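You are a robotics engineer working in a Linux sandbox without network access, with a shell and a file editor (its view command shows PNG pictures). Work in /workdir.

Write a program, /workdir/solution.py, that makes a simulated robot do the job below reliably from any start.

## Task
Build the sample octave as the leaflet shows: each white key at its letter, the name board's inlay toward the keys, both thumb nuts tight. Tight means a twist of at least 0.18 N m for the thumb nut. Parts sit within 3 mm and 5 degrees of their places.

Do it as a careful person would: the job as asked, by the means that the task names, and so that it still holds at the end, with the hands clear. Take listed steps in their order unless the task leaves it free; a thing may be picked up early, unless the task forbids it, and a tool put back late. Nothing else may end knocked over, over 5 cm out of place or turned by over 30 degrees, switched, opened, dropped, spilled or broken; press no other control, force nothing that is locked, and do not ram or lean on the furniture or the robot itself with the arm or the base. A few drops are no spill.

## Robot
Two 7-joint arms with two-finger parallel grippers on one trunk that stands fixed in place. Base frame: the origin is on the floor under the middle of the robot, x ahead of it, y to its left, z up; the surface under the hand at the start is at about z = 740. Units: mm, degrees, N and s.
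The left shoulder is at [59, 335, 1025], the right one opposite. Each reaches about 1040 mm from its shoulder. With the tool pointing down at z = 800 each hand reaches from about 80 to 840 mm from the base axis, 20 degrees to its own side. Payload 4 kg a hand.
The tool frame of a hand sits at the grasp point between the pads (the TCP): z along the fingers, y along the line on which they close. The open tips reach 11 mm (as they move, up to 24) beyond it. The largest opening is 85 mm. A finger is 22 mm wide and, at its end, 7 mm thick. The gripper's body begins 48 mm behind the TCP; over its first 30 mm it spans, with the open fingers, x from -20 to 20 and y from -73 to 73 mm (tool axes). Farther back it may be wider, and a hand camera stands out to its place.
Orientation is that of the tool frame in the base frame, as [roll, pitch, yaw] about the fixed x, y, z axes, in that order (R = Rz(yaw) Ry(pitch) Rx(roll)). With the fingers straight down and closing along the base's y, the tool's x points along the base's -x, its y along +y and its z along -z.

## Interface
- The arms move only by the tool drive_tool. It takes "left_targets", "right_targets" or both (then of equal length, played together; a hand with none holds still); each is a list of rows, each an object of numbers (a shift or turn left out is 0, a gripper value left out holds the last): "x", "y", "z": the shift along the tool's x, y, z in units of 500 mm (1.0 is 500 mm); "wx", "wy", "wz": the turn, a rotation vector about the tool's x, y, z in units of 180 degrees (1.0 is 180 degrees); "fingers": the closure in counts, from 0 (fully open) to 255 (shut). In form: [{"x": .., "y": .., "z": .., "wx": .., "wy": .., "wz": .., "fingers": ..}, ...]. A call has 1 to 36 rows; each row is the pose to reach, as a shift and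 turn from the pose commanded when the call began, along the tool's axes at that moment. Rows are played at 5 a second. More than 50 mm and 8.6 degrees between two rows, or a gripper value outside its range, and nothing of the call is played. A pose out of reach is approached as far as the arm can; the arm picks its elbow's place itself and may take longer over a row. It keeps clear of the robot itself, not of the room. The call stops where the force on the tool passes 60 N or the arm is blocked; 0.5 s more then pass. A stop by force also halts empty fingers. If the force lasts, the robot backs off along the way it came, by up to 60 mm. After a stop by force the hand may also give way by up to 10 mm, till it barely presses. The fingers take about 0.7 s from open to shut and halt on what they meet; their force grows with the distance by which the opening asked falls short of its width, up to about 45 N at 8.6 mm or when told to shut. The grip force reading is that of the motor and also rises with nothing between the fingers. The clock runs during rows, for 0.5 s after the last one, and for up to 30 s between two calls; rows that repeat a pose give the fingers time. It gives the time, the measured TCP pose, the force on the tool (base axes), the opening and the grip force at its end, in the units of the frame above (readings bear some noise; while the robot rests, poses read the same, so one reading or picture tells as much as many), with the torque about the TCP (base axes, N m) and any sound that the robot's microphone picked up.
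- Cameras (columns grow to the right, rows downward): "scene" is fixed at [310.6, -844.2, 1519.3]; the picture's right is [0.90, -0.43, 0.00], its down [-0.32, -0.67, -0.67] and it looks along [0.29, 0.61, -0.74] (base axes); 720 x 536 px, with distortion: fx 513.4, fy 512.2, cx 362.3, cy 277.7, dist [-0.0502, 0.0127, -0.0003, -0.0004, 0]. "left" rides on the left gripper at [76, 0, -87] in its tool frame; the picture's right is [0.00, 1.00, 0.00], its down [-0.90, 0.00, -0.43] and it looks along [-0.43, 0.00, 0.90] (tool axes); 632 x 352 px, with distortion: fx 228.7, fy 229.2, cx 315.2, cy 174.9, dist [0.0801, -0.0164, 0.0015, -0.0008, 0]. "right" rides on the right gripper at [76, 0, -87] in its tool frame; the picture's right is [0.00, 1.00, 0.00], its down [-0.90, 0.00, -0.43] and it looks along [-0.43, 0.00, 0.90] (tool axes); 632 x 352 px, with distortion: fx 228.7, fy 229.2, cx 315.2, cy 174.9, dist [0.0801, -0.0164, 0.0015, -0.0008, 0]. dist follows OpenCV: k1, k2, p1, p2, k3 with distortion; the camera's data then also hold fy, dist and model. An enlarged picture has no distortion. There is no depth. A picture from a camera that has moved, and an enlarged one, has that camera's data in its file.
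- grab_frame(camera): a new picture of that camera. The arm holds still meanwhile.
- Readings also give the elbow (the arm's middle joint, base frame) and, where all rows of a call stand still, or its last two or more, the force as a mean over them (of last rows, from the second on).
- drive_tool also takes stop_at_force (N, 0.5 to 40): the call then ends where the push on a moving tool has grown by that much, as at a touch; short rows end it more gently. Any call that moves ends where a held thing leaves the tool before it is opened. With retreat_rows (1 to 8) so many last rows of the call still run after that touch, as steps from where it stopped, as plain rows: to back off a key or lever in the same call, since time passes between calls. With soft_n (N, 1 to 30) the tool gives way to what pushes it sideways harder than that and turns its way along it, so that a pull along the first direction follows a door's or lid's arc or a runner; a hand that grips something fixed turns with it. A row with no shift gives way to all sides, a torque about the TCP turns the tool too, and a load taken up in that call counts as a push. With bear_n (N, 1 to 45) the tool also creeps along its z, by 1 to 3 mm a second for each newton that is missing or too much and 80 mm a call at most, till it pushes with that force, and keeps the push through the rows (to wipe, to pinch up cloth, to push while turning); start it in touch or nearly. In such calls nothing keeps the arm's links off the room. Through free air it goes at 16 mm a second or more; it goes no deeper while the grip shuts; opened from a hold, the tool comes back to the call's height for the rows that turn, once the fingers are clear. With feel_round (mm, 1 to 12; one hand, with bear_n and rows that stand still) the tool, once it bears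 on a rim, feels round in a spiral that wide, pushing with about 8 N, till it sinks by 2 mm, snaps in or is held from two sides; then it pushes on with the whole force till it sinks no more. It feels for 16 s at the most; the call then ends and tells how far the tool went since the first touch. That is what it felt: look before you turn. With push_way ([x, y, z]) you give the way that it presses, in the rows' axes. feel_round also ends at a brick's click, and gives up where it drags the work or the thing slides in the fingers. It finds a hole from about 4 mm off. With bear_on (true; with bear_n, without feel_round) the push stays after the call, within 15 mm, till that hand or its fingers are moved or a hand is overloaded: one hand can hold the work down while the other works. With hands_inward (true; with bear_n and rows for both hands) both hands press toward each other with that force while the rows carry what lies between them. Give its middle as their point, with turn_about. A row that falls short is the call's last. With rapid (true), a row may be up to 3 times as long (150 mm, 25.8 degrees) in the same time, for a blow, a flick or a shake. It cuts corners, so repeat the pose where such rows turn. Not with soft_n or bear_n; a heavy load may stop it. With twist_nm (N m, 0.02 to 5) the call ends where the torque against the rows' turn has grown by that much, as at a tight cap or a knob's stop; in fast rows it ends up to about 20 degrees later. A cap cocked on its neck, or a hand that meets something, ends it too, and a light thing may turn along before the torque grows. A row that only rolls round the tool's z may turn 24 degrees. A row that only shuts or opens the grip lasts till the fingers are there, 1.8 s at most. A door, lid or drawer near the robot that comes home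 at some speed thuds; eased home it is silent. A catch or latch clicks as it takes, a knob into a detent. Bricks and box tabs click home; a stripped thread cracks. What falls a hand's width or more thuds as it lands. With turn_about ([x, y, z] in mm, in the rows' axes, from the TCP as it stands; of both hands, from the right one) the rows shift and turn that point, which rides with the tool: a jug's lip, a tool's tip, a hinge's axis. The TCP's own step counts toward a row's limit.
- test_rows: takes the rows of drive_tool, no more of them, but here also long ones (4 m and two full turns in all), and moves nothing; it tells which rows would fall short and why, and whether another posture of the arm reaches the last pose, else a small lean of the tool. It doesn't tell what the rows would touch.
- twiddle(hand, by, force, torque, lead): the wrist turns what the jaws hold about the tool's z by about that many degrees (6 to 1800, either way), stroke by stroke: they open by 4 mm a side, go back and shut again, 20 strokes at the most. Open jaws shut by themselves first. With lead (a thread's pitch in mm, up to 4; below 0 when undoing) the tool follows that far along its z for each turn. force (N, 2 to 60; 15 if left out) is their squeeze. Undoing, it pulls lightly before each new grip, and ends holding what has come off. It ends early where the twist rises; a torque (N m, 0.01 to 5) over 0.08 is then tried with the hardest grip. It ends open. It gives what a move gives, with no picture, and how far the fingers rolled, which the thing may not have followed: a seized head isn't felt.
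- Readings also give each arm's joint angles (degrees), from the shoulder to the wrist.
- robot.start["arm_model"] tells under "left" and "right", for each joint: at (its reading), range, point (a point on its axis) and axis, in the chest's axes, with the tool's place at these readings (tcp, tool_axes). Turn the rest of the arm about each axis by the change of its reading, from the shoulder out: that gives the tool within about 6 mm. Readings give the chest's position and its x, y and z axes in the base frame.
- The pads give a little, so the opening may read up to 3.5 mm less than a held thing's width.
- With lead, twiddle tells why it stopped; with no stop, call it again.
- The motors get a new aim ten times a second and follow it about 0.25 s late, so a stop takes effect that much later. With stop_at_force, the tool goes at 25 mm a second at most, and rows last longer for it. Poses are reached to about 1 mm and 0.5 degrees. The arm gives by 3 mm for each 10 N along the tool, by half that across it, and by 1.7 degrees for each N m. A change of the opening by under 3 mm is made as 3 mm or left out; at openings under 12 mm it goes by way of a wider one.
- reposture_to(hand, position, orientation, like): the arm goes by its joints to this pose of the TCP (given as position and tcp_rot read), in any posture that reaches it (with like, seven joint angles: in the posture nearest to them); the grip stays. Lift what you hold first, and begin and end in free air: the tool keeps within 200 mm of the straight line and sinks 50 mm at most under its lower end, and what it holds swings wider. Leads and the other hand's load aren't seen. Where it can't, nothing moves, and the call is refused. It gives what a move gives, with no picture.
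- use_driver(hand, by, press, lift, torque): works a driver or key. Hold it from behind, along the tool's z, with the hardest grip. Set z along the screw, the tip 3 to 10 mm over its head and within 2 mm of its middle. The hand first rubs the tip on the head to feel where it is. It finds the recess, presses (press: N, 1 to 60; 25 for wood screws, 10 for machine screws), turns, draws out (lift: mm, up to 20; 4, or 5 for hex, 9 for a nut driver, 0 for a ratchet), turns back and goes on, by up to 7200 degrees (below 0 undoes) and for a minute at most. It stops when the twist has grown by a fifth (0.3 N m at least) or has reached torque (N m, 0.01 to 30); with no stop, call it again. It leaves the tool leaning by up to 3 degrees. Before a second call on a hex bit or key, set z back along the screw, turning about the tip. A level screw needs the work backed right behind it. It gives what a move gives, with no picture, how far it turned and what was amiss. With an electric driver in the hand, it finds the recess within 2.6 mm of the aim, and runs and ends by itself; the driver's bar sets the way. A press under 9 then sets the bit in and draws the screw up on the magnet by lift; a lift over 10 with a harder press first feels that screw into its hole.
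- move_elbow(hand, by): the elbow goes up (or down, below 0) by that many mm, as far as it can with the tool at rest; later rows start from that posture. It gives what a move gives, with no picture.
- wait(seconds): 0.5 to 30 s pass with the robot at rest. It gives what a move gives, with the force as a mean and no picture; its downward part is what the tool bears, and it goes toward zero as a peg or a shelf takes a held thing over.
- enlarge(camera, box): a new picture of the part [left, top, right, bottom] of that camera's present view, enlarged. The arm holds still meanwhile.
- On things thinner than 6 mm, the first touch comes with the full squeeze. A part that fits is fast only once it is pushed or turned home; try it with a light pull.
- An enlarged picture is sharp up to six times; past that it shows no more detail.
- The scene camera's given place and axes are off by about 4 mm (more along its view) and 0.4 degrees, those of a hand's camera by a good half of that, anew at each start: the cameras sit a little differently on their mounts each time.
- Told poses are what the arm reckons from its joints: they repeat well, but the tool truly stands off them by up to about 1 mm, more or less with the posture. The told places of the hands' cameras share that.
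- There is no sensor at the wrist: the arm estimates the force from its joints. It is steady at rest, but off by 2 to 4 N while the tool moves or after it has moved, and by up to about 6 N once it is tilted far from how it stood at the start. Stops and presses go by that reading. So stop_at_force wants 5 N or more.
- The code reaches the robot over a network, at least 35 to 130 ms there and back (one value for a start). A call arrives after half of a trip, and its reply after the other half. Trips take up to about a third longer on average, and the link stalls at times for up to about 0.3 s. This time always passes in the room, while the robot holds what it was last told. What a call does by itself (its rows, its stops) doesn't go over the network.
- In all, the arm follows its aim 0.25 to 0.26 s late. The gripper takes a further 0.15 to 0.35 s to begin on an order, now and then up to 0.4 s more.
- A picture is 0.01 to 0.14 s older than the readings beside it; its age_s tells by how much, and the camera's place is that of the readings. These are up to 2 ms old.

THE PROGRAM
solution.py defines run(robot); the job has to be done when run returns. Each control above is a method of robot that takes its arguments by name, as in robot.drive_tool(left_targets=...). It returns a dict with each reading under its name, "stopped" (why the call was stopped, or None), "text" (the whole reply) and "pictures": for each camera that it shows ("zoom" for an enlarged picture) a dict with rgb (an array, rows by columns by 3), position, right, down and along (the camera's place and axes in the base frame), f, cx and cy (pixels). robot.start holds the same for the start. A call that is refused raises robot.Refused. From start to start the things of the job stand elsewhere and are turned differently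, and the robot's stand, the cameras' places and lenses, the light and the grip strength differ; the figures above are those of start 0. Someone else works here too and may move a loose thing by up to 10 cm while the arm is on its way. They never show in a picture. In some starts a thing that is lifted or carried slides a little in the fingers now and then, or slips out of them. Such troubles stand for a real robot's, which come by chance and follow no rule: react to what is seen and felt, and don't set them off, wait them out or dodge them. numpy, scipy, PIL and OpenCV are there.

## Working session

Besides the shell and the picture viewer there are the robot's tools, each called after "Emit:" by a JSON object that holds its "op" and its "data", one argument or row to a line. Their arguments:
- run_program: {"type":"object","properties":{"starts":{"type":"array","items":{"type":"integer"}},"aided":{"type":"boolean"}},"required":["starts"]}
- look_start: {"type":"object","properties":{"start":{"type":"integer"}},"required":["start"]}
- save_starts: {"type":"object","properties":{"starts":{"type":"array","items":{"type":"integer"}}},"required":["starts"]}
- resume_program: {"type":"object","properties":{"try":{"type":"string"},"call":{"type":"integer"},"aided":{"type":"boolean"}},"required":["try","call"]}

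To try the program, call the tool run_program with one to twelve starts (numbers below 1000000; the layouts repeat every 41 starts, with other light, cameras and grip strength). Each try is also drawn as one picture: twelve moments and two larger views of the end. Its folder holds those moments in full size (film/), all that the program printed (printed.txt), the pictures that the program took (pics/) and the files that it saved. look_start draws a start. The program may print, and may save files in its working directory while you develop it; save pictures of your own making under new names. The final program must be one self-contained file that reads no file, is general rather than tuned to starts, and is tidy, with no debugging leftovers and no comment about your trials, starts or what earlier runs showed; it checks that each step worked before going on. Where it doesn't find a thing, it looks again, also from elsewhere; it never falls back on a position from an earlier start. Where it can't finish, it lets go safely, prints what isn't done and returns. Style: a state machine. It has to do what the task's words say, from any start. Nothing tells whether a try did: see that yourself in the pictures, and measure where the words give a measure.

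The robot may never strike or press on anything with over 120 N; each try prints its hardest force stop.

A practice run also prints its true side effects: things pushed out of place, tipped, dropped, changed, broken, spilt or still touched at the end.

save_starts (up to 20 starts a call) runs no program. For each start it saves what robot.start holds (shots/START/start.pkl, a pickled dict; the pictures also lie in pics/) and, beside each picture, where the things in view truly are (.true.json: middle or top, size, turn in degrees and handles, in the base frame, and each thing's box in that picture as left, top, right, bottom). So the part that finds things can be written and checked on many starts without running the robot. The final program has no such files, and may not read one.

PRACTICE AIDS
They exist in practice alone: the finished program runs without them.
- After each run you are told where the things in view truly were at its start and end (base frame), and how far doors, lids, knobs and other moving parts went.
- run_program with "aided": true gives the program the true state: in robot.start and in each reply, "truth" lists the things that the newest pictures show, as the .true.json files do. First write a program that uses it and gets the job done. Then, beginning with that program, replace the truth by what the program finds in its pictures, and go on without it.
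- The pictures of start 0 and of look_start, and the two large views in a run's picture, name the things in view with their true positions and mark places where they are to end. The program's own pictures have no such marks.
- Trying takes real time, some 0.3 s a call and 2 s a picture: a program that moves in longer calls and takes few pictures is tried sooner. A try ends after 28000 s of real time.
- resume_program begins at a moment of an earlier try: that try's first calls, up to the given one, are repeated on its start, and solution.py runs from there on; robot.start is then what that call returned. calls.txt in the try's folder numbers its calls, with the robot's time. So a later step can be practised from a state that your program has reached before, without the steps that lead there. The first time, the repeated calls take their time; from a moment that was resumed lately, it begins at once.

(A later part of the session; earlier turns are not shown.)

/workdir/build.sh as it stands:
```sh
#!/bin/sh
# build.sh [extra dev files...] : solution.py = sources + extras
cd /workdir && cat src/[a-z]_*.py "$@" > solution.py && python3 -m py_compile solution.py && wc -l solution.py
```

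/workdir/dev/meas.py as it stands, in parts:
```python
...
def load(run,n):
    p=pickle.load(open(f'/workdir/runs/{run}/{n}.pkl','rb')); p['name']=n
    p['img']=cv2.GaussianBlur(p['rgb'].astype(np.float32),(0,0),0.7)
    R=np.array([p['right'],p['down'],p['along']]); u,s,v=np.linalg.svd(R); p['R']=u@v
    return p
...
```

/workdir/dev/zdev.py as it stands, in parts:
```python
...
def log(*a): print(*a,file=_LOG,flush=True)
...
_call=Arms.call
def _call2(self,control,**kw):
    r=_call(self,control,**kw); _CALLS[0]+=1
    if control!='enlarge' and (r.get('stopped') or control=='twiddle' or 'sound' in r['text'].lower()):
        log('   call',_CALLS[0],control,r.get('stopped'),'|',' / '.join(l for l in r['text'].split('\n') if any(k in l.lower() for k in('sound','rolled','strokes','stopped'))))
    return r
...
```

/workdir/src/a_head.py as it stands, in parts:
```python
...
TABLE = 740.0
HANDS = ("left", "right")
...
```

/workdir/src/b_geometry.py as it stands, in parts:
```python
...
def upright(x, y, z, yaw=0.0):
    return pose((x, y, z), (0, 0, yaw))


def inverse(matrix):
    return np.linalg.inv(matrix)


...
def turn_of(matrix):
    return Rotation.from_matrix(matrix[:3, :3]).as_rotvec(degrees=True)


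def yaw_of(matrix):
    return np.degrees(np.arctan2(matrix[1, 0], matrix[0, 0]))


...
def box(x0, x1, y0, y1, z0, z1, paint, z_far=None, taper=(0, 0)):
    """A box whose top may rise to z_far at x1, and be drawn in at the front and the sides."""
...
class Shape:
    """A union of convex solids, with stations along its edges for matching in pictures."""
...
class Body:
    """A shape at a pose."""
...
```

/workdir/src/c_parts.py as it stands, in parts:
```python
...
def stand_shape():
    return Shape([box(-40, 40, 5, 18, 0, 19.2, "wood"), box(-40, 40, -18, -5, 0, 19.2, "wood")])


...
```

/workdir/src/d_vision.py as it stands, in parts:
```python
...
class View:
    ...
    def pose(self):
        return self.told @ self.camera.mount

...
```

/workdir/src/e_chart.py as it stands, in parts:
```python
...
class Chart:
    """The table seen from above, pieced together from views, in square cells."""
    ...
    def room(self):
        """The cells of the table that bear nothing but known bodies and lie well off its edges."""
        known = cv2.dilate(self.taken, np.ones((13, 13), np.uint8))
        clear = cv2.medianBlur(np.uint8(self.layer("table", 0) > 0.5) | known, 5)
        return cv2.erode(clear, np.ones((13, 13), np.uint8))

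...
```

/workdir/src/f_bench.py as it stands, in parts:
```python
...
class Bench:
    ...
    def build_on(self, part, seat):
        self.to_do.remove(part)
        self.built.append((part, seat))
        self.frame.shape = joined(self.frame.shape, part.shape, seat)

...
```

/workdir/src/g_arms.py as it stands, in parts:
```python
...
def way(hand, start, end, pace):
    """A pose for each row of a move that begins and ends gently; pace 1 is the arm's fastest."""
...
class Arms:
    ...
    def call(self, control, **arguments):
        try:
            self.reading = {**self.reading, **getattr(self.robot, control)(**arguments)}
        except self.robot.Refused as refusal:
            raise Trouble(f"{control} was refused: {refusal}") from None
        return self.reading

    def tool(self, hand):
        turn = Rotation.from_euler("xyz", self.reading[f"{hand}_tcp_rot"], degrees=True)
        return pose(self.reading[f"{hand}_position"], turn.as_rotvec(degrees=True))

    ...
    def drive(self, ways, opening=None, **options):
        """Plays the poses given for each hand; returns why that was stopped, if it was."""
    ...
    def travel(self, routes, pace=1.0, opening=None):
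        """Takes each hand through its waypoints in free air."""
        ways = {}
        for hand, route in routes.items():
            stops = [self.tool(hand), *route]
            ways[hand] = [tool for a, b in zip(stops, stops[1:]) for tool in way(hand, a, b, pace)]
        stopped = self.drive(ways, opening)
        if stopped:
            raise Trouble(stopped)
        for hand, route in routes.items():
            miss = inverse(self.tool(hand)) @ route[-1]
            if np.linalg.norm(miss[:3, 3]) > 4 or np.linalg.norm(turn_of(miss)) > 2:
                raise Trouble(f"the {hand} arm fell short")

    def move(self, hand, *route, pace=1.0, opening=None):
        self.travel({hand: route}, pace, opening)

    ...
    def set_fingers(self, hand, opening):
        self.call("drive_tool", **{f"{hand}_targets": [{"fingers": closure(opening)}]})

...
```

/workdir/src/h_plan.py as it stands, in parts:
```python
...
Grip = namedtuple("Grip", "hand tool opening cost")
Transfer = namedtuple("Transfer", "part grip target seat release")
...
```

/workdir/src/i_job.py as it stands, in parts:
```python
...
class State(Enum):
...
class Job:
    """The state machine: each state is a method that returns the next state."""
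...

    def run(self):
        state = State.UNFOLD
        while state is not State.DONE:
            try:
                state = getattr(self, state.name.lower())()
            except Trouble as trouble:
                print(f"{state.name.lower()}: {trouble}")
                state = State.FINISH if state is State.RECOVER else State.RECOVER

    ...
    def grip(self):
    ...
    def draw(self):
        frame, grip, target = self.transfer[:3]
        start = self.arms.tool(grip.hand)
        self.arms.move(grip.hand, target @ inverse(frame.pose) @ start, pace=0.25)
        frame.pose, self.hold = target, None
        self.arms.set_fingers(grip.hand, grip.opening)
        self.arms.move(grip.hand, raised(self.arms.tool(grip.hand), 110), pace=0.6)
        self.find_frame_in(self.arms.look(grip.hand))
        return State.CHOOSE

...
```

```bash
cd /workdir; cat runs/013_start0/log.txt | cut -c1-420; tail -12 runs/013_start0/calls.txt
```

```text
unfold call 0 t=0 pic 0
survey call 2 t=16 pic 0
  mounts [array([-1.45, -1.65,  4.23, -0.22,  0.41, -0.43]), array([-2.15, -1.47, -1.09, -0.34,  0.02, -0.25])] cpu 34.2
  frame:[439 -77   1] key C:[590 206   2] key D:[ 568 -236    0] key E:[ 580 -478    0] sharp 1:[ 665 -272    1] sharp 2:[580 135  -2] key F:[ 660 -357   -1] key G:[649  90   2] key A:[657 285  -1] key B:[ 667 -327    0] sharp 3:[671 332   0] sharp 4:[ 704 -404    1] sharp 5:[671 242   0] stop rail:[ 540 -587   -2] left thumb nut:[ 691 -543   -5] right thumb nut:[ 774 -514   -3] bass key block:[529 387  11] treble ke
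choose call 52 t=77 pic 30
== frame left at [438.73 -76.6    0.77] grip [188.85   0.    40.5 ] z [ 0.  0. -1.] flip True cost 0.0 to [348.73 -76.6    0.77] table 0 cpu 0.2
approach call 52 t=77 pic 30
   fit v031 64 q 0.89 [ 0.31 -0.55  0.01  0.   -0.   -0.03]
grip call 55 t=108 pic 31
   feel from [-0.38  0.22 42.79] [-0.1   0.1   0.04] to [ 0.32  0.12 -1.01] [ 0.1  -0.4  -0.06] F [3.  0.  0.7] w 52.4
   w 38.0 J [25.6, 74.5, -43.3, 34.8, 42.4, 79.8, 40.3]
draw call 58 t=114 pic 31
  TROUBLE the left arm fell short
draw: the left arm fell short
recover call 59 t=117 pic 31
finish call 59 t=117 pic 31
finish: the left arm fell short
Not done: key C, key D, key E, sharp 1, sharp 2, key F, key G, key A, key B, sharp 3, sharp 4, sharp 5, stop rail, left thumb nut, right thumb nut, bass key block, treble key block, key slip, name board
49 74.4 s drive_tool
50 74.4 s enlarge
51 77.4 s drive_tool
52 77.5 s enlarge
53 103.6 s drive_tool
54 108.4 s drive_tool
55 108.5 s enlarge
56 109.5 s drive_tool
57 112.2 s drive_tool
58 114.0 s drive_tool
59 116.6 s drive_tool
60 120.8 s drive_tool
```

View /workdir/runs/013_start0/film.png

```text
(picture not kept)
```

```bash
cd /workdir; python3 - <<'E'
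p='src/i_job.py'; s=open(p).read()
s=s.replace("""        start = self.arms.tool(grip.hand)
        self.arms.move(grip.hand, target @ inverse(frame.pose) @ start, pace=0.25)
        frame.pose, self.hold = target, None
        self.arms.set_fingers(grip.hand, grip.opening)
""","""        start = self.arms.tool(grip.hand)
        self.arms.drive({grip.hand: way(grip.hand, start, target @ inverse(frame.pose) @ start, 0.25)})
        drawn = self.arms.tool(grip.hand) @ inverse(start) @ frame.pose
        frame.pose, self.hold = upright(*drawn[:2, 3], TABLE, yaw_of(drawn)), None
        self.arms.set_fingers(grip.hand, grip.opening)
""")
open(p,'w').write(s)
E
cat >> dev/zdev.py <<'E'
def _restore(j,d,room):
    b=j.bench; b.frame.pose=d['frame']; parts={p.name:p for p in b.to_do}
    for n,T in d['loose'].items(): parts[n].pose=T
    for n,s in d['built']: parts[n].pose=d['frame']@s; b.build_on(parts[n],s)
    b.stand=None if d['stand'] is None else Body(stand_shape(),d['stand'])
    b.leaflets=[Body(Shape([box(-h[0],h[0],-h[1],h[1],0,h[2],'unknown')]),T) for h,T in d['leaflets']]
    b.chart=Chart([]); b.room=room
    j.hold,j.target,j.frame_drawn=d['hold'],d['target'],d['drawn']; j.surveys=1
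    if d['transfer']:
        n,g,t,s,r=d['transfer']; j.transfer=Transfer(parts.get(n,b.frame),Grip(*g),t,s,r)
    for h,(m,g) in d['cams'].items(): j.arms.cameras[h].mount,j.arms.cameras[h].gain=m,g
if 'RESUME' in globals():
    def run(robot):
        import os
        j=Job(robot); path=RESUME; d=_pk.load(open(path,'rb'))
        _restore(j,d,cv2.imread(os.path.dirname(path)+'/room.png',0)//255); cv2.imwrite('room.png',j.bench.room*255)
        _CALLS[0]=int(os.path.basename(path)[2:6]); _N[0]=500
        j.arms.call('wait',seconds=0.5)
        j.run(State[os.path.basename(path)[7:-4].upper()])
E
sed -i 's/    def run(self):\n        state = State.UNFOLD//' src/i_job.py
python3 - <<'E'
p='/workdir/src/i_job.py'; s=open(p).read()
s=s.replace("""    def run(self):
        state = State.UNFOLD
""","""    def run(self, state=State.UNFOLD):
""")
open(p,'w').write(s)
E
cat > res.sh <<'E'
#!/bin/sh
# res.sh runs/NNN_startS/stCCCC_state.pkl : dev build that resumes there
echo "RESUME='/workdir/$1'" > /tmp/res.py; cd /workdir; shift; ./build.sh /tmp/res.py dev/zdev.py "$@"
E
chmod +x res.sh; ./build.sh dev/zdev.py
```

```text
1576 solution.py
```

Emit:
{"op": "run_program", "data": {
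  "starts": [0,3,5,16]
}}

```text
start 0: the program ran to its end; ended at 129 s after 62 calls; force stops 0; side effects: none; picture: runs/014_start0/film.png
truly, at the start (base frame, mm): sample key frame middle [608.0, -74.0, 783.0], turned -89.0 degrees; natural key middle [577.0, 200.0, 755.0], turned -88.0 degrees; sharp key middle [575.0, 135.0, 759.0], turned -92.0 degrees; natural key middle [556.0, -235.0, 755.0], turned -90.0 degrees; sharp key middle [661.0, -272.0, 759.0], turned -89.0 degrees; natural key middle [568.0, -473.0, 755.0], turned -89.0 degrees; natural key middle [648.0, -361.0, 755.0], turned -91.0 degrees; sharp key middle [666.0, 242.0, 759.0], turned -90.0 degrees; natural key middle [637.0, 88.0, 755.0], turned -88.0 degrees; sharp key middle [699.0, -404.0, 759.0], turned -89.0 degrees; natural key middle [644.0, 287.0, 755.0], turned -91.0 degrees; sharp key middle [666.0, 332.0, 759.0], turned -90.0 degrees; natural key middle [655.0, -321.0, 755.0], turned -90.0 degrees; bass key block middle [529.0, 388.0, 784.0], turned -80.0 degrees; treble key block middle [554.0, -525.0, 784.0], turned 90.0 degrees; key slip middle [661.0, 454.0, 757.0], turned -2.0 degrees
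truly, at the end (base frame, mm): sample key frame middle [525.0, -72.0, 783.0], turned -89.0 degrees; natural key middle [577.0, 200.0, 755.0], turned -88.0 degrees; sharp key middle [575.0, 135.0, 759.0], turned -92.0 degrees; natural key middle [556.0, -235.0, 755.0], turned -90.0 degrees; sharp key middle [661.0, -272.0, 759.0], turned -89.0 degrees; natural key middle [568.0, -473.0, 755.0], turned -89.0 degrees; natural key middle [648.0, -361.0, 755.0], turned -91.0 degrees; sharp key middle [666.0, 242.0, 759.0], turned -90.0 degrees; natural key middle [637.0, 88.0, 755.0], turned -88.0 degrees; sharp key middle [699.0, -404.0, 759.0], turned -89.0 degrees; natural key middle [644.0, 287.0, 755.0], turned -91.0 degrees; sharp key middle [666.0, 332.0, 759.0], turned -90.0 degrees; natural key middle [655.0, -321.0, 755.0], turned -90.0 degrees; bass key block middle [529.0, 388.0, 784.0], turned -80.0 degrees; treble key block middle [554.0, -525.0, 784.0], turned 90.0 degrees; key slip middle [661.0, 454.0, 757.0], turned -2.0 degrees
draw: the left arm fell short
Not done: key C, key D, key E, sharp 1, sharp 2, key F, key G, key A, key B, sharp 3, sharp 4, sharp 5, stop rail, left thumb nut, right thumb nut, bass key block, treble key block, key slip, name board

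start 3: the program ran to its end; ended at 125 s after 59 calls; force stops 0; side effects: none; picture: runs/014_start3/film.png
truly, at the start (base frame, mm): sample key frame middle [704.0, -116.0, 783.0], turned -90.0 degrees; natural key middle [723.0, 137.0, 755.0], turned -90.0 degrees; sharp key middle [724.0, 94.0, 759.0], turned -89.0 degrees; natural key middle [701.0, -284.0, 755.0], turned -90.0 degrees; sharp key middle [684.0, -332.0, 759.0], turned -91.0 degrees; natural key middle [669.0, -511.0, 755.0], turned -91.0 degrees; natural key middle [678.0, -423.0, 755.0], turned -90.0 degrees; sharp key middle [631.0, 185.0, 759.0], turned -85.0 degrees; natural key middle [701.0, 51.0, 755.0], turned 92.0 degrees; sharp key middle [721.0, -472.0, 759.0], turned -89.0 degrees; natural key middle [698.0, 232.0, 755.0], turned -90.0 degrees; sharp key middle [729.0, 273.0, 759.0], turned -88.0 degrees; natural key middle [681.0, -372.0, 755.0], turned -91.0 degrees; bass key block middle [593.0, 345.0, 784.0], turned -96.0 degrees; treble key block middle [567.0, -587.0, 784.0], turned -91.0 degrees; key slip middle [616.0, 406.0, 757.0], turned 4.0 degrees
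truly, at the end (base frame, mm): sample key frame middle [489.0, -117.0, 783.0], turned -90.0 degrees; natural key middle [723.0, 137.0, 755.0], turned -90.0 degrees; sharp key middle [724.0, 94.0, 759.0], turned -89.0 degrees; natural key middle [701.0, -284.0, 755.0], turned -90.0 degrees; sharp key middle [684.0, -332.0, 759.0], turned -91.0 degrees; natural key middle [669.0, -511.0, 755.0], turned -91.0 degrees; natural key middle [678.0, -423.0, 755.0], turned -90.0 degrees; sharp key middle [631.0, 185.0, 759.0], turned -85.0 degrees; natural key middle [701.0, 51.0, 755.0], turned 92.0 degrees; sharp key middle [721.0, -472.0, 759.0], turned -89.0 degrees; natural key middle [698.0, 232.0, 755.0], turned -90.0 degrees; sharp key middle [729.0, 273.0, 759.0], turned -88.0 degrees; natural key middle [681.0, -372.0, 755.0], turned -91.0 degrees; bass key block middle [593.0, 345.0, 784.0], turned -96.0 degrees; treble key block middle [567.0, -587.0, 784.0], turned -91.0 degrees; key slip middle [616.0, 406.0, 757.0], turned 4.0 degrees
draw: the right arm fell short
Not done: key C, key D, key E, sharp 1, sharp 2, key F, key G, key A, key B, sharp 3, sharp 4, sharp 5, stop rail, left thumb nut, right thumb nut, bass key block, treble key block, key slip, name board

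start 5: the program ran to its end; ended at 123 s after 59 calls; force stops 0; side effects: none; picture: runs/014_start5/film.png
truly, at the start (base frame, mm): sample key frame middle [699.0, -110.0, 783.0], turned -90.0 degrees; natural key middle [700.0, 153.0, 755.0], turned -91.0 degrees; sharp key middle [716.0, 102.0, 759.0], turned -90.0 degrees; natural key middle [678.0, -274.0, 755.0], turned -90.0 degrees; sharp key middle [684.0, -316.0, 759.0], turned -90.0 degrees; natural key middle [690.0, -507.0, 755.0], turned -90.0 degrees; natural key middle [786.0, -430.0, 755.0], turned -89.0 degrees; sharp key middle [716.0, 192.0, 759.0], turned -90.0 degrees; natural key middle [679.0, 65.0, 755.0], turned -90.0 degrees; sharp key middle [716.0, -467.0, 759.0], turned -90.0 degrees; natural key middle [787.0, 236.0, 755.0], turned 93.0 degrees; sharp key middle [667.0, 294.0, 759.0], turned -87.0 degrees; natural key middle [682.0, -369.0, 755.0], turned -89.0 degrees; bass key block middle [560.0, 349.0, 784.0], turned -93.0 degrees; treble key block middle [615.0, -566.0, 784.0], turned -85.0 degrees; key slip middle [554.0, 397.0, 757.0], turned 0.0 degrees
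truly, at the end (base frame, mm): sample key frame middle [493.0, -111.0, 783.0], turned -90.0 degrees; natural key middle [700.0, 153.0, 755.0], turned -91.0 degrees; sharp key middle [716.0, 102.0, 759.0], turned -90.0 degrees; natural key middle [678.0, -274.0, 755.0], turned -90.0 degrees; sharp key middle [684.0, -316.0, 759.0], turned -90.0 degrees; natural key middle [690.0, -507.0, 755.0], turned -90.0 degrees; natural key middle [786.0, -430.0, 755.0], turned -89.0 degrees; sharp key middle [716.0, 192.0, 759.0], turned -90.0 degrees; natural key middle [679.0, 65.0, 755.0], turned -90.0 degrees; sharp key middle [716.0, -467.0, 759.0], turned -90.0 degrees; natural key middle [787.0, 236.0, 755.0], turned 93.0 degrees; sharp key middle [667.0, 294.0, 759.0], turned -87.0 degrees; natural key middle [682.0, -369.0, 755.0], turned -89.0 degrees; bass key block middle [560.0, 349.0, 784.0], turned -93.0 degrees; treble key block middle [615.0, -566.0, 784.0], turned -85.0 degrees; key slip middle [554.0, 397.0, 757.0], turned 0.0 degrees
draw: the right arm fell short
Not done: key C, key D, key E, sharp 1, sharp 2, key F, key G, key A, key B, sharp 3, sharp 4, sharp 5, stop rail, left thumb nut, right thumb nut, bass key block, treble key block, key slip, name board

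start 16: the program ran to its end; ended at 131 s after 63 calls; force stops 0; side effects: none; picture: runs/014_start16/film.png
truly, at the start (base frame, mm): sample key frame middle [681.0, 43.0, 783.0], turned -94.0 degrees; natural key middle [643.0, 295.0, 755.0], turned -90.0 degrees; sharp key middle [716.0, 252.0, 759.0], turned -90.0 degrees; natural key middle [700.0, -131.0, 755.0], turned -92.0 degrees; sharp key middle [735.0, -182.0, 759.0], turned -92.0 degrees; natural key middle [619.0, -367.0, 755.0], turned -91.0 degrees; natural key middle [681.0, -277.0, 755.0], turned -90.0 degrees; sharp key middle [715.0, 337.0, 759.0], turned -91.0 degrees; natural key middle [698.0, 215.0, 755.0], turned -92.0 degrees; sharp key middle [685.0, -323.0, 759.0], turned -91.0 degrees; natural key middle [685.0, 382.0, 755.0], turned -90.0 degrees; sharp key middle [686.0, 425.0, 759.0], turned -93.0 degrees; natural key middle [702.0, -224.0, 755.0], turned -90.0 degrees; bass key block middle [576.0, 493.0, 784.0], turned -90.0 degrees; treble key block middle [612.0, -423.0, 784.0], turned -90.0 degrees; key slip middle [657.0, 548.0, 757.0], turned 2.0 degrees
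truly, at the end (base frame, mm): sample key frame middle [429.0, 42.0, 783.0], turned -93.0 degrees; natural key middle [643.0, 295.0, 755.0], turned -90.0 degrees; sharp key middle [716.0, 252.0, 759.0], turned -90.0 degrees; natural key middle [700.0, -131.0, 755.0], turned -92.0 degrees; sharp key middle [735.0, -182.0, 759.0], turned -92.0 degrees; natural key middle [619.0, -367.0, 755.0], turned -91.0 degrees; natural key middle [681.0, -277.0, 755.0], turned -90.0 degrees; sharp key middle [715.0, 337.0, 759.0], turned -91.0 degrees; natural key middle [698.0, 215.0, 755.0], turned -92.0 degrees; sharp key middle [685.0, -323.0, 759.0], turned -91.0 degrees; natural key middle [685.0, 382.0, 755.0], turned -90.0 degrees; sharp key middle [686.0, 425.0, 759.0], turned -93.0 degrees; natural key middle [702.0, -224.0, 755.0], turned -90.0 degrees; bass key block middle [576.0, 493.0, 784.0], turned -90.0 degrees; treble key block middle [612.0, -423.0, 784.0], turned -90.0 degrees; key slip middle [657.0, 548.0, 757.0], turned 2.0 degrees
draw: the left arm fell short
Not done: key C, key D, key E, sharp 1, sharp 2, key F, key G, key A, key B, sharp 3, sharp 4, sharp 5, stop rail, left thumb nut, right thumb nut, bass key block, treble key block, key slip, name board
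```

```bash
cd /workdir; for s in 3 16; do grep -v "^  frame:" runs/014_start$s/log.txt | cut -c1-250; tail -8 runs/014_start$s/calls.txt | tr '\n' ';'; done; ls runs/014_start3 | grep -v "^v0" ; ls runs/014_start3/pics | tail; cat dev/lib0.py | sed -n 1,45p
```

```text
unfold call 0 t=0 pic 0
survey call 2 t=16 pic 0
  mounts [array([ 5.15,  4.97, -1.97,  0.58, -1.32,  0.12]), array([ 0.93,  1.21, -0.6 ,  0.11, -0.  , -0.12])] cpu 34.8
choose call 50 t=78 pic 29
== frame right at [ 534.05 -116.36    0.48] grip [188.85   0.    40.5 ] z [ 0.  0. -1.] flip False cost 0.0 to [ 314.05 -116.36    0.48] table 0 cpu 0.1
approach call 50 t=78 pic 29
   fit v030 64 q 0.94 [-0.   -0.45  0.   -0.    0.    0.01]
grip call 52 t=106 pic 30
   feel from [ 0.31  0.09 42.59] [-0.    0.1   0.09] to [-0.09 -0.41 -0.51] [-0.    0.1   0.09] F [0.8 1.  0.7] w 51.9
   w 38.0 J [18.5, 69.3, 2.5, 36.2, -2.5, 74.6, 73.4]
draw call 55 t=112 pic 30
  TROUBLE the right arm fell short
draw: the right arm fell short
recover call 58 t=121 pic 30
finish call 58 t=121 pic 30
Not done: key C, key D, key E, sharp 1, sharp 2, key F, key G, key A, key B, sharp 3, sharp 4, sharp 5, stop rail, left thumb nut, right thumb nut, bass key block, treble key block, key slip, name board
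52 106.6 s enlarge;53 107.8 s drive_tool;54 110.5 s drive_tool;55 112.4 s drive_tool;56 117.3 s drive_tool;57 118.9 s drive_tool;58 120.7 s drive_tool;59 125.2 s drive_tool;unfold call 0 t=0 pic 0
survey call 2 t=16 pic 0
  mounts [array([0.11, 6.19, 0.08, 1.06, 0.73, 0.08]), array([ 1.55,  0.46,  8.41,  0.07,  0.03, -0.09])] cpu 35.1
choose call 52 t=78 pic 30
== frame left at [511.34  53.73  -3.39] grip [188.85   3.06  41.82] z [-0.   -0.14 -0.99] flip True cost 2.7 to [261.34  53.73  -3.39] table 0 cpu 0.1
approach call 52 t=78 pic 30
   fit v031 64 q 0.70 [-0.14 -0.61  0.   -0.   -0.   -0.04]
grip call 55 t=112 pic 31
   feel from [-0.77 -0.77 40.97] [-0.11 -0.    0.07] to [0.53 0.43 0.47] [-0.01 -0.1   0.07] F [0.2 1.4 3.5] w 52.4
   w 38.1 J [8.5, 73.7, -46.7, 39.2, 38.4, 74.4, 58.8]
draw call 58 t=118 pic 31
  TROUBLE the left arm fell short
draw: the left arm fell short
recover call 62 t=127 pic 31
finish call 62 t=127 pic 31
Not done: key C, key D, key E, sharp 1, sharp 2, key F, key G, key A, key B, sharp 3, sharp 4, sharp 5, stop rail, left thumb nut, right thumb nut, bass key block, treble key block, key slip, name board
56 113.1 s drive_tool;57 115.7 s drive_tool;58 117.6 s drive_tool;59 120.5 s drive_tool;60 123.5 s drive_tool;61 125.2 s drive_tool;62 127.0 s drive_tool;63 131.3 s drive_tool;calls.txt
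film
film.png
log.txt
pics
printed.txt
room.png
solution.py
st0050_approach.pkl
st0050_choose.pkl
051_zoom.json
051_zoom.png
055_zoom.json
055_zoom.png
057_zoom.json
057_zoom.png
060_zoom.json
060_zoom.png
063_zoom.json
063_zoom.png
import numpy as np, cv2, pickle, time
from scipy.spatial.transform import Rotation as Rot
def rpy(a): return Rot.from_euler('xyz',a,degrees=True).as_matrix()
def Rz(a): return Rot.from_euler('z',a,degrees=True).as_matrix()
def Ry(a): return Rot.from_euler('y',a,degrees=True).as_matrix()
def Rx(a): return Rot.from_euler('x',a,degrees=True).as_matrix()
D0=np.diag([1.,-1,-1])
def att(yaw,tilt=0,roll=0): return Rz(yaw)@Rx(roll)@Ry(-tilt)@D0
CAM=np.array([76.,0,-87])
def project(pic,P):
    d=np.atleast_2d(P)-pic['position']
    z=d@pic['along']
    return np.stack([pic['cx']+pic['f']*(d@pic['right'])/z, pic['cy']+pic['f']*(d@pic['down'])/z],-1)
class Bot:
    def __init__(s,robot):
        s.r=robot; s.last=robot.start
    def pose(s,h):
        return np.array(s.last[h+'_position'],float), rpy(s.last[h+'_tcp_rot'])
    def go(s,h,p=None,R=None,f=None,step=45,hold=0,**kw):
        p0,R0=s.pose(h)
        p=p0 if p is None else np.array(p,float); R=R0 if R is None else R
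        d=R0.T@(p-p0); w=Rot.from_matrix(R0.T@R).as_rotvec(degrees=True)
        n=int(max(1,np.ceil(np.linalg.norm(d)/step),np.ceil(np.linalg.norm(w)/8)))
        rows=[]
        for i in list(range(1,n+1))+[n]*hold:
            t=i/n
            r=dict(zip('xyz',map(float,d*t/500))); r.update(zip(('wx','wy','wz'),map(float,w*t/180)))
            if f is not None: r['fingers']=f
            rows.append(r)
        s.last=s.r.drive_tool(**{h+'_targets':rows},**kw)
        if s.last['stopped']: print('STOP',s.last['stopped'])
        e=s.pose(h)[0]-p
        if np.linalg.norm(e)>2: print('short',h,p,e,s.last[h+'_joint angles'])
        return s.last
    def save(s,name,pic):
        cv2.imwrite(name+'.png',pic['rgb'][:,:,::-1]); pickle.dump(pic,open(name+'.pkl','wb'))
    def shot(s,cam,name):
        o=s.r.grab_frame(camera=cam); p=o['pictures'][cam]; p['tool']=s.pose(cam) if cam!='scene' else None; p['hand']=cam; s.save(name,p); return o
    def zoom(s,cam,box,name):
        o=s.r.enlarge(camera=cam,box=box); p=o['pictures']['zoom']; p['hand']=cam; s.save(name,p); return o
    def zoomat(b,h,P,k,name):
        p,R=b.pose(h); pos=p+R@CAM
        pic=dict(position=pos,right=R@[0,1,0],down=R@[-.902,0,-.431],along=R@[-.431,0,.902],f=228.7,cx=315.2,cy=174.9)
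        u,v=project(pic,P)[0]; w,hh=316/k,176/k
        u=np.clip(u,w,632-w); v=np.clip(v,hh,352-hh)
```

```bash
cd /workdir; python3 - <<'E'
p='dev/zdev.py'; s=open(p).read()
s=s.replace("""    r=_call(self,control,**kw); _CALLS[0]+=1
""","""    before={h:self.tool(h) for h in HANDS}
    r=_call(self,control,**kw); _CALLS[0]+=1
    for h in HANDS:
        if h+'_targets' in kw:
            w=kw[h+'_targets'][-1]; T=before[h]@pose([500*w.get(k,0) for k in 'xyz'],[180*w.get(k,0) for k in('wx','wy','wz')])
            e=(self.tool(h)-T)[:3,3]; a=turn_of(inverse(T)@self.tool(h))
            if np.linalg.norm(e)>1.5 or np.linalg.norm(a)>0.8: log('   off',_CALLS[0],h,len(kw[h+'_targets']),e,a,'F',r[h+'_ft_force'],'J',r[h+'_joint angles'] if np.linalg.norm(e)>3 else '')
""")
open(p,'w').write(s)
E
./res.sh runs/014_start3/st0050_approach.pkl
```

```text
1583 solution.py
```

Emit:
{"op": "resume_program", "data": {
  "try": "014_start3",
  "call": 50
}}

```text
start 3: the program ran to its end; ended at 101 s after 10 calls; force stops 0; side effects: none; picture: runs/015_start3/film.png
truly, at the start (base frame, mm): sample key frame middle [704.0, -116.0, 783.0], turned -90.0 degrees; natural key middle [723.0, 137.0, 755.0], turned -90.0 degrees; sharp key middle [724.0, 94.0, 759.0], turned -89.0 degrees; natural key middle [701.0, -284.0, 755.0], turned -90.0 degrees; sharp key middle [684.0, -332.0, 759.0], turned -91.0 degrees; natural key middle [669.0, -511.0, 755.0], turned -91.0 degrees; natural key middle [678.0, -423.0, 755.0], turned -90.0 degrees; sharp key middle [631.0, 185.0, 759.0], turned -85.0 degrees; natural key middle [701.0, 51.0, 755.0], turned 92.0 degrees; sharp key middle [721.0, -472.0, 759.0], turned -89.0 degrees; natural key middle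 [698.0, 232.0, 755.0], turned -90.0 degrees; sharp key middle [729.0, 273.0, 759.0], turned -88.0 degrees; natural key middle [681.0, -372.0, 755.0], turned -91.0 degrees; bass key block middle [593.0, 345.0, 784.0], turned -96.0 degrees; treble key block middle [567.0, -587.0, 784.0], turned -91.0 degrees; key slip middle [616.0, 406.0, 757.0], turned 4.0 degrees
truly, at the end (base frame, mm): sample key frame middle [488.0, -117.0, 783.0], turned -90.0 degrees; natural key middle [723.0, 137.0, 755.0], turned -90.0 degrees; sharp key middle [724.0, 94.0, 759.0], turned -89.0 degrees; natural key middle [701.0, -284.0, 755.0], turned -90.0 degrees; sharp key middle [684.0, -332.0, 759.0], turned -91.0 degrees; natural key middle [669.0, -511.0, 755.0], turned -91.0 degrees; natural key middle [678.0, -423.0, 755.0], turned -90.0 degrees; sharp key middle [631.0, 185.0, 759.0], turned -85.0 degrees; natural key middle [701.0, 51.0, 755.0], turned 92.0 degrees; sharp key middle [721.0, -472.0, 759.0], turned -89.0 degrees; natural key middle [698.0, 232.0, 755.0], turned -90.0 degrees; sharp key middle [729.0, 273.0, 759.0], turned -88.0 degrees; natural key middle [681.0, -372.0, 755.0], turned -91.0 degrees; bass key block middle [593.0, 345.0, 784.0], turned -96.0 degrees; treble key block middle [567.0, -587.0, 784.0], turned -91.0 degrees; key slip middle [616.0, 406.0, 757.0], turned 4.0 degrees
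draw: the right arm fell short
Not done: key C, key D, key E, sharp 1, sharp 2, key F, key G, key A, key B, sharp 3, sharp 4, sharp 5, stop rail, left thumb nut, right thumb nut, bass key block, treble key block, key slip, name board
```

```bash
cd /workdir; cat runs/015_start3/log.txt | cut -c1-250
```

```text
approach call 51 t=79 pic 500
   fit v501 64 q 0.89 [-0.18 -0.35  0.   -0.    0.    0.  ]
grip call 53 t=82 pic 501
   feel from [-0.01  0.62 42.19] [ 0.2  -0.1   0.08] to [ 0.09  0.22 -0.41] [-0.1   0.3   0.08] F [1.3 0.  0.5] w 52.5
   w 38.0 J [18.4, 69.2, 2.4, 36.4, -2.6, 74.3, 73.5]
draw call 56 t=88 pic 501
   off 57 right 21 [ 4.12 -1.74  0.  ] [-0.3 -0.   0.1] F [6.9, -0.9, 2.0] J [26.8, 43.5, 2.5, 96.3, -2.9, 39.8, 67.4]
   off 59 right 6 [-3.8  1.3  1. ] [-0.1 -0.   0. ] F [0.0, -0.3, 1.7] J [26.8, 33.2, 2.0, 91.1, -1.5, 55.4, 66.0]
  TROUBLE the right arm fell short
draw: the right arm fell short
recover call 59 t=97 pic 501
finish call 59 t=97 pic 501
   off 60 right 16 [ 2.3 -0.1  1. ] [ 0.03 -0.2  -0.4 ] F [0.0, 0.4, 0.0] J 
Not done: key C, key D, key E, sharp 1, sharp 2, key F, key G, key A, key B, sharp 3, sharp 4, sharp 5, stop rail, left thumb nut, right thumb nut, bass key block, treble key block, key slip, name board
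```

```bash
cd /workdir; sed -i 's/if np.linalg.norm(miss\[:3, 3\]) > 4 or np.linalg.norm(turn_of(miss)) > 2:/if np.linalg.norm(miss[:3, 3]) > 12 or np.linalg.norm(turn_of(miss)) > 4:/' src/g_arms.py; grep -n "miss\[" src/g_arms.py; ./build.sh dev/zdev.py
```

```text
139:            if np.linalg.norm(miss[:3, 3]) > 12 or np.linalg.norm(turn_of(miss)) > 4:
1582 solution.py
```

Emit:
{"op": "run_program", "data": {
  "starts": [0,3,5,16]
}}

```text
start 0: the program ran to its end; ended at 140 s after 70 calls; force stops 0; side effects: none; picture: runs/016_start0/film.png
truly, at the start (base frame, mm): sample key frame middle [608.0, -74.0, 783.0], turned -89.0 degrees; natural key middle [577.0, 200.0, 755.0], turned -88.0 degrees; sharp key middle [575.0, 135.0, 759.0], turned -92.0 degrees; natural key middle [556.0, -235.0, 755.0], turned -90.0 degrees; sharp key middle [661.0, -272.0, 759.0], turned -89.0 degrees; natural key middle [568.0, -473.0, 755.0], turned -89.0 degrees; natural key middle [648.0, -361.0, 755.0], turned -91.0 degrees; sharp key middle [666.0, 242.0, 759.0], turned -90.0 degrees; natural key middle [637.0, 88.0, 755.0], turned -88.0 degrees; sharp key middle [699.0, -404.0, 759.0], turned -89.0 degrees; natural key middle [644.0, 287.0, 755.0], turned -91.0 degrees; sharp key middle [666.0, 332.0, 759.0], turned -90.0 degrees; natural key middle [655.0, -321.0, 755.0], turned -90.0 degrees; bass key block middle [529.0, 388.0, 784.0], turned -80.0 degrees; treble key block middle [554.0, -525.0, 784.0], turned 90.0 degrees; key slip middle [661.0, 454.0, 757.0], turned -2.0 degrees
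truly, at the end (base frame, mm): sample key frame middle [526.0, -71.0, 783.0], turned -89.0 degrees; natural key middle [555.0, 191.0, 755.0], turned -83.0 degrees; sharp key middle [575.0, 135.0, 759.0], turned -92.0 degrees; natural key middle [556.0, -235.0, 755.0], turned -90.0 degrees; sharp key middle [661.0, -272.0, 759.0], turned -89.0 degrees; natural key middle [568.0, -473.0, 755.0], turned -89.0 degrees; natural key middle [648.0, -361.0, 755.0], turned -91.0 degrees; sharp key middle [666.0, 242.0, 759.0], turned -90.0 degrees; natural key middle [637.0, 88.0, 755.0], turned -88.0 degrees; sharp key middle [699.0, -404.0, 759.0], turned -89.0 degrees; natural key middle [644.0, 287.0, 755.0], turned -91.0 degrees; sharp key middle [666.0, 332.0, 759.0], turned -90.0 degrees; natural key middle [655.0, -321.0, 755.0], turned -90.0 degrees; bass key block middle [529.0, 388.0, 784.0], turned -80.0 degrees; treble key block middle [554.0, -525.0, 784.0], turned 90.0 degrees; key slip middle [661.0, 454.0, 757.0], turned -2.0 degrees
carry: stopped in row 6 (left hand): the held thing left the tool; the commanded pose is now the measured one
Not done: key C, key D, key E, sharp 1, sharp 2, key F, key G, key A, key B, sharp 3, sharp 4, sharp 5, stop rail, left thumb nut, right thumb nut, bass key block, treble key block, key slip, name board

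start 3: the program ran to its end; ended at 149 s after 69 calls; force stops 0; side effects: none; picture: runs/016_start3/film.png
truly, at the start (base frame, mm): sample key frame middle [704.0, -116.0, 783.0], turned -90.0 degrees; natural key middle [723.0, 137.0, 755.0], turned -90.0 degrees; sharp key middle [724.0, 94.0, 759.0], turned -89.0 degrees; natural key middle [701.0, -284.0, 755.0], turned -90.0 degrees; sharp key middle [684.0, -332.0, 759.0], turned -91.0 degrees; natural key middle [669.0, -511.0, 755.0], turned -91.0 degrees; natural key middle [678.0, -423.0, 755.0], turned -90.0 degrees; sharp key middle [631.0, 185.0, 759.0], turned -85.0 degrees; natural key middle [701.0, 51.0, 755.0], turned 92.0 degrees; sharp key middle [721.0, -472.0, 759.0], turned -89.0 degrees; natural key middle [698.0, 232.0, 755.0], turned -90.0 degrees; sharp key middle [729.0, 273.0, 759.0], turned -88.0 degrees; natural key middle [681.0, -372.0, 755.0], turned -91.0 degrees; bass key block middle [593.0, 345.0, 784.0], turned -96.0 degrees; treble key block middle [567.0, -587.0, 784.0], turned -91.0 degrees; key slip middle [616.0, 406.0, 757.0], turned 4.0 degrees
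truly, at the end (base frame, mm): sample key frame middle [487.0, -116.0, 783.0], turned -90.0 degrees; natural key middle [485.0, -45.0, 791.0], turned -90.0 degrees; sharp key middle [724.0, 94.0, 759.0], turned -89.0 degrees; natural key middle [701.0, -284.0, 755.0], turned -90.0 degrees; sharp key middle [684.0, -332.0, 759.0], turned -91.0 degrees; natural key middle [669.0, -511.0, 755.0], turned -91.0 degrees; natural key middle [678.0, -423.0, 755.0], turned -90.0 degrees; sharp key middle [631.0, 185.0, 759.0], turned -85.0 degrees; natural key middle [701.0, 51.0, 755.0], turned 92.0 degrees; sharp key middle [721.0, -472.0, 759.0], turned -89.0 degrees; natural key middle [698.0, 232.0, 755.0], turned -90.0 degrees; sharp key middle [729.0, 273.0, 759.0], turned -88.0 degrees; natural key middle [681.0, -372.0, 755.0], turned -91.0 degrees; bass key block middle [593.0, 345.0, 784.0], turned -96.0 degrees; treble key block middle [567.0, -587.0, 784.0], turned -91.0 degrees; key slip middle [616.0, 406.0, 757.0], turned 4.0 degrees
aim: the key C doesn't show in the hand
Not done: key C, key D, key E, sharp 1, sharp 2, key F, key G, key A, key B, sharp 3, sharp 4, sharp 5, stop rail, left thumb nut, right thumb nut, bass key block, treble key block, key slip, name board

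start 5: the program ran to its end; ended at 189 s after 94 calls; force stops 0; side effects: none; picture: runs/016_start5/film.png
truly, at the start (base frame, mm): sample key frame middle [699.0, -110.0, 783.0], turned -90.0 degrees; natural key middle [700.0, 153.0, 755.0], turned -91.0 degrees; sharp key middle [716.0, 102.0, 759.0], turned -90.0 degrees; natural key middle [678.0, -274.0, 755.0], turned -90.0 degrees; sharp key middle [684.0, -316.0, 759.0], turned -90.0 degrees; natural key middle [690.0, -507.0, 755.0], turned -90.0 degrees; natural key middle [786.0, -430.0, 755.0], turned -89.0 degrees; sharp key middle [716.0, 192.0, 759.0], turned -90.0 degrees; natural key middle [679.0, 65.0, 755.0], turned -90.0 degrees; sharp key middle [716.0, -467.0, 759.0], turned -90.0 degrees; natural key middle [787.0, 236.0, 755.0], turned 93.0 degrees; sharp key middle [667.0, 294.0, 759.0], turned -87.0 degrees; natural key middle [682.0, -369.0, 755.0], turned -89.0 degrees; bass key block middle [560.0, 349.0, 784.0], turned -93.0 degrees; treble key block middle [615.0, -566.0, 784.0], turned -85.0 degrees; key slip middle [554.0, 397.0, 757.0], turned 0.0 degrees
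truly, at the end (base frame, mm): sample key frame middle [493.0, -111.0, 783.0], turned -90.0 degrees; natural key middle [491.0, -40.0, 791.0], turned -90.0 degrees; sharp key middle [716.0, 102.0, 759.0], turned -90.0 degrees; natural key middle [491.0, -64.0, 791.0], turned -90.0 degrees; sharp key middle [684.0, -316.0, 759.0], turned -90.0 degrees; natural key middle [690.0, -507.0, 755.0], turned -90.0 degrees; natural key middle [786.0, -430.0, 755.0], turned -89.0 degrees; sharp key middle [716.0, 192.0, 759.0], turned -90.0 degrees; natural key middle [679.0, 65.0, 755.0], turned -90.0 degrees; sharp key middle [716.0, -467.0, 759.0], turned -90.0 degrees; natural key middle [787.0, 236.0, 755.0], turned 93.0 degrees; sharp key middle [667.0, 294.0, 759.0], turned -87.0 degrees; natural key middle [682.0, -369.0, 755.0], turned -89.0 degrees; bass key block middle [560.0, 349.0, 784.0], turned -93.0 degrees; treble key block middle [615.0, -566.0, 784.0], turned -85.0 degrees; key slip middle [554.0, 397.0, 757.0], turned 0.0 degrees
key C: shown 0.92 error 1.6 [ 0.1  0.  -0.3]
key D: shown 0.94 error 0.6 [0.2 0.  0.1]
approach: the treble key block is not where it was
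Not done: key E, sharp 1, sharp 2, key F, key G, key A, key B, sharp 3, sharp 4, sharp 5, stop rail, left thumb nut, right thumb nut, bass key block, treble key block, key slip, name board

start 16: the program ran to its end; ended at 136 s after 68 calls; force stops 0; side effects: none; picture: runs/016_start16/film.png
truly, at the start (base frame, mm): sample key frame middle [681.0, 43.0, 783.0], turned -94.0 degrees; natural key middle [643.0, 295.0, 755.0], turned -90.0 degrees; sharp key middle [716.0, 252.0, 759.0], turned -90.0 degrees; natural key middle [700.0, -131.0, 755.0], turned -92.0 degrees; sharp key middle [735.0, -182.0, 759.0], turned -92.0 degrees; natural key middle [619.0, -367.0, 755.0], turned -91.0 degrees; natural key middle [681.0, -277.0, 755.0], turned -90.0 degrees; sharp key middle [715.0, 337.0, 759.0], turned -91.0 degrees; natural key middle [698.0, 215.0, 755.0], turned -92.0 degrees; sharp key middle [685.0, -323.0, 759.0], turned -91.0 degrees; natural key middle [685.0, 382.0, 755.0], turned -90.0 degrees; sharp key middle [686.0, 425.0, 759.0], turned -93.0 degrees; natural key middle [702.0, -224.0, 755.0], turned -90.0 degrees; bass key block middle [576.0, 493.0, 784.0], turned -90.0 degrees; treble key block middle [612.0, -423.0, 784.0], turned -90.0 degrees; key slip middle [657.0, 548.0, 757.0], turned 2.0 degrees
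truly, at the end (base frame, mm): sample key frame middle [428.0, 42.0, 783.0], turned -94.0 degrees; natural key middle [586.0, 281.0, 755.0], turned -91.0 degrees; sharp key middle [716.0, 252.0, 759.0], turned -90.0 degrees; natural key middle [700.0, -131.0, 755.0], turned -92.0 degrees; sharp key middle [735.0, -182.0, 759.0], turned -92.0 degrees; natural key middle [619.0, -367.0, 755.0], turned -91.0 degrees; natural key middle [681.0, -277.0, 755.0], turned -90.0 degrees; sharp key middle [715.0, 337.0, 759.0], turned -91.0 degrees; natural key middle [698.0, 215.0, 755.0], turned -92.0 degrees; sharp key middle [685.0, -323.0, 759.0], turned -91.0 degrees; natural key middle [685.0, 382.0, 755.0], turned -90.0 degrees; sharp key middle [686.0, 425.0, 759.0], turned -93.0 degrees; natural key middle [702.0, -224.0, 755.0], turned -90.0 degrees; bass key block middle [576.0, 493.0, 784.0], turned -90.0 degrees; treble key block middle [612.0, -423.0, 784.0], turned -90.0 degrees; key slip middle [657.0, 548.0, 757.0], turned 2.0 degrees
grip: the hand met something on its way to the key C
Not done: key C, key D, key E, sharp 1, sharp 2, key F, key G, key A, key B, sharp 3, sharp 4, sharp 5, stop rail, left thumb nut, right thumb nut, bass key block, treble key block, key slip, name board
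```

```bash
cd /workdir; for s in 0 3 5 16; do echo "#### $s"; sed -n '/^== key C/,$p' runs/016_start$s/log.txt | grep -v "^Not done\|^recover\|^finish" | cut -c1-200; done
```

```text
#### 0
== key C left at [590.29 205.85   2.06] grip [-42.     0.    36.71] z [ 0.  0. -1.] flip False cost 0.0 to [535.86   4.18   0.91] seat 0 cpu 0.6
approach call 62 t=123 pic 32
   fit v033 6 q 1.00 [ 0.45 -0.14 -0.    0.   -0.   -0.09]
grip call 64 t=128 pic 33
   feel from [-0.38  0.32 41.69] [ 0.4  -0.2   0.17] to [ 0.42 -0.38 -0.21] [-0.   -0.1  -0.23] F [ 0.8 -0.3 -0.3] w 26.8
   w 12.4 J [1.5, 47.2, -20.9, 93.6, 22.4, 43.0, -34.8]
carry call 67 t=133 pic 33
   off 69 left 14 [ 47.54 171.38  26.49] [-0.2   0.4  -1.29] F [2.6, 0.3, -1.8] J [2.4, 38.2, -25.2, 88.2, 18.3, 57.2, -34.9]
   call 69 drive_tool stopped in row 6 (left hand): the held thing left the tool; the commanded pose is now the measured one | stopped in row 6 (left hand): the held thing left the tool; the commanded
  TROUBLE stopped in row 6 (left hand): the held thing left the tool; the commanded pose is now the measured one
carry: stopped in row 6 (left hand): the held thing left the tool; the commanded pose is now the measured one
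#### 3
== key C left at [735.98 145.05  -0.37] grip [-42.     0.    36.71] z [ 0.  0. -1.] flip False cost 0.0 to [497.91 -40.25  -0.46] seat 0 cpu 0.2
approach call 59 t=124 pic 31
   off 61 left 15 [-1.68 -1.82  0.39] [-0.2   0.1   0.13] F [1.1, -2.2, -0.6] J 
   fit v032 6 q 0.91 [ 1.02  0.12  0.    0.   -0.    0.08]
grip call 62 t=133 pic 32
   feel from [ 0.33  0.48 42.79] [ 0.1 -0.1  0. ] to [ 0.13 -0.32 -0.71] [ 0.1 -0.1  0. ] F [ 2.2 -1.1  0.9] w 26.4
   w 11.9 J [10.7, 64.0, -16.3, 51.5, 16.1, 66.4, -23.4]
carry call 65 t=138 pic 32
   w 11.9 J [33.1, 43.0, -17.2, 81.9, 13.8, 56.9, -52.8]
aim call 67 t=144 pic 32
   fit v033 6 q 0.14 [-1.41 -0.92 -0.45  0.02 -0.4   0.18]
  TROUBLE the key C doesn't show in the hand
aim: the key C doesn't show in the hand
#### 5
== key C left at [712.42 157.83  -0.77] grip [-42.     0.    36.71] z [ 0.  0. -1.] flip False cost 0.0 to [503.37 -36.54   0.29] seat 0 cpu 0.4
approach call 59 t=119 pic 31
   fit v032 6 q 1.00 [ 0.54  0.12 -0.    0.   -0.   -0.58]
grip call 62 t=128 pic 32
   feel from [ 0.55 -0.12 42.59] [ 0.    0.1  -0.05] to [-0.25  0.18 -0.21] [-0.1   0.1  -0.05] F [ 0.1 -0.5  0. ] w 26.9
   w 12.2 J [8.2, 60.4, -17.4, 60.2, 17.2, 61.5, -25.0]
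carry call 65 t=133 pic 32
   w 12.2 J [32.0, 43.7, -18.2, 80.9, 14.7, 57.8, -53.6]
aim call 67 t=138 pic 32
   fit v033 6 q 0.76 [-1.32  0.84 -1.1  -0.02  2.04  0.37]
   fit v033 64 q 0.96 [ 0.36  0.17  0.05  0.09 -0.02 -0.03]
   slid [ 0.86  0.84 -0.95 -0.03 -0.96  0.37]
lower call 69 t=140 pic 33
   off 70 left 11 [ 0.29 -0.34  2.12] [ 0.07  0.74 -0.21] F [0.9, -1.3, 2.4] J 
   feel from [-0.41 -0.34 46.52] [-0.32  0.04  0.19] to [ 0.29 -0.34  2.12] [ 0.07  0.74 -0.21] F [ 0.9 -1.3  2.4] w 12.2
release call 70 t=143 pic 33
   off 72 left 6 [ 0.5  0.1 -2.3] [ 0.3 -0.7  0. ] F [0.5, -1.1, -0.1] J 
   w 16.3 J [31.2, 43.2, -19.6, 78.5, 14.6, 61.9, -53.1]
check call 72 t=146 pic 33
   fit v034 64 q 0.85 [ 0.14 -1.24  0.6   0.03  0.16  0.04]
   fit v034 6 q 0.92 [ 0.05  0.03  0.21 -0.01 -0.52 -0.  ]
key C: shown 0.92 error 1.6 [ 0.1  0.  -0.3]
choose call 74 t=149 pic 34
== key D right at [ 690.34 -274.17    0.46] grip [-42.     0.    36.71] z [ 0.  0. -1.] flip False cost 0.0 to [504.   -64.27   0.3 ] seat 0 cpu 0.2
approach call 74 t=149 pic 34
   off 75 left 16 [ 0.2 -0.3  2. ] [ 0.11 -0.1  -0.1 ] F [-0.6, -2.3, 0.6] J 
   fit v035 6 q 1.00 [ 0.09 -0.45 -0.    0.   -0.    0.3 ]
grip call 77 t=158 pic 35
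   off 78 right 2 [ 0.17 -1.22  0.89] [ 0.1  -0.   -0.04] F [-0.1, -0.3, 0.3] J 
   feel from [ 0.17 -1.22 42.89] [ 0.1  -0.   -0.04] to [ 0.07 -0.02 -0.41] [ 0.   -0.   -0.04] F [ 0.3 -1.  -1.4] w 26.9
   w 12.2 J [15.5, 54.6, 20.3, 73.6, -20.2, 55.3, 9.3]
carry call 80 t=163 pic 35
   w 12.2 J [47.0, 36.2, 21.5, 95.8, -16.3, 51.3, -18.3]
aim call 82 t=168 pic 35
   fit v036 6 q 0.99 [ 0.13 -0.86  1.53  0.06  0.09  0.23]
   fit v036 70 q 0.96 [-0.72  0.25 -0.23  0.08 -0.04  0.01]
   fit v037 6 q 0.95 [ 0.29  0.25  2.24 -0.01  0.09  0.03]
   fit v037 70 q 0.95 [ 0.3   0.24  0.22  0.07 -0.01  0.02]
   slid [-2.22 -0.61 -7.51  0.06  4.67  0.25]
lower call 86 t=171 pic 37
   feel from [-0.08 -0.01 46.17] [0.06 0.32 0.17] to [-0.08 -0.31  0.97] [-0.04  0.32  0.17] F [-1.9 -1.1  1.1] w 12.2
release call 87 t=173 pic 37
   w 16.3 J [52.3, 32.6, 25.1, 99.0, -14.1, 47.8, -22.0]
check call 89 t=177 pic 37
   fit v038 70 q 0.95 [ 1.69  0.98  0.68 -0.03 -0.02 -0.11]
   fit v038 6 q 0.94 [ 0.18  0.03  0.65 -0.02 -0.36 -0.02]
key D: shown 0.94 error 0.6 [0.2 0.  0.1]
choose call 91 t=180 pic 38
== treble key block right at [ 616.34 -565.29    4.96] grip [22.    0.   69.17] z [ 0.  0. -1.] flip False cost 0.0 to [ 460.   -560.     94.96] table 0 cpu 0.5
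approach call 91 t=180 pic 38
   fit v039 6 q 0.23 [-1.8   0.83 -0.   -0.   -0.   -0.03]
  TROUBLE the treble key block is not where it was
approach: the treble key block is not where it was
#### 16
== key C left at [658.06 296.28  -0.51] grip [-42.     0.    36.71] z [ 0.  0. -1.] flip False cost 0.0 to [444.01 117.19  -3.4 ] seat 0 cpu 0.2
approach call 63 t=124 pic 32
   fit v033 6 q 0.90 [-0.11 -0.16  0.    0.    0.   -0.65]
grip call 65 t=129 pic 33
   off 67 left 10 [ 0.33  0.33 17.69] [ 0.   -0.1   0.04] F [-0.7, 1.5, 1.8] J [-9.6, 50.7, -23.2, 81.4, 22.5, 52.6, -19.6]
   call 67 drive_tool stopped in row 8 (left hand): the force on the tool changed by as much as was asked; the commanded pose now lies on the row's line, as far along as the tool got | stopped in row 
   feel from [-0.17  0.03 41.89] [-0.1   0.1   0.04] to [ 0.33  0.33 17.69] [ 0.   -0.1   0.04] F [-0.7  1.5  1.8] w 26.9
  TROUBLE the hand met something on its way to the key C
grip: the hand met something on its way to the key C
   off 68 left 13 [-1.2 -2.2  0.8] [ 0.33  0.2  -0.3 ] F [0.9, 0.1, 0.7] J 
```

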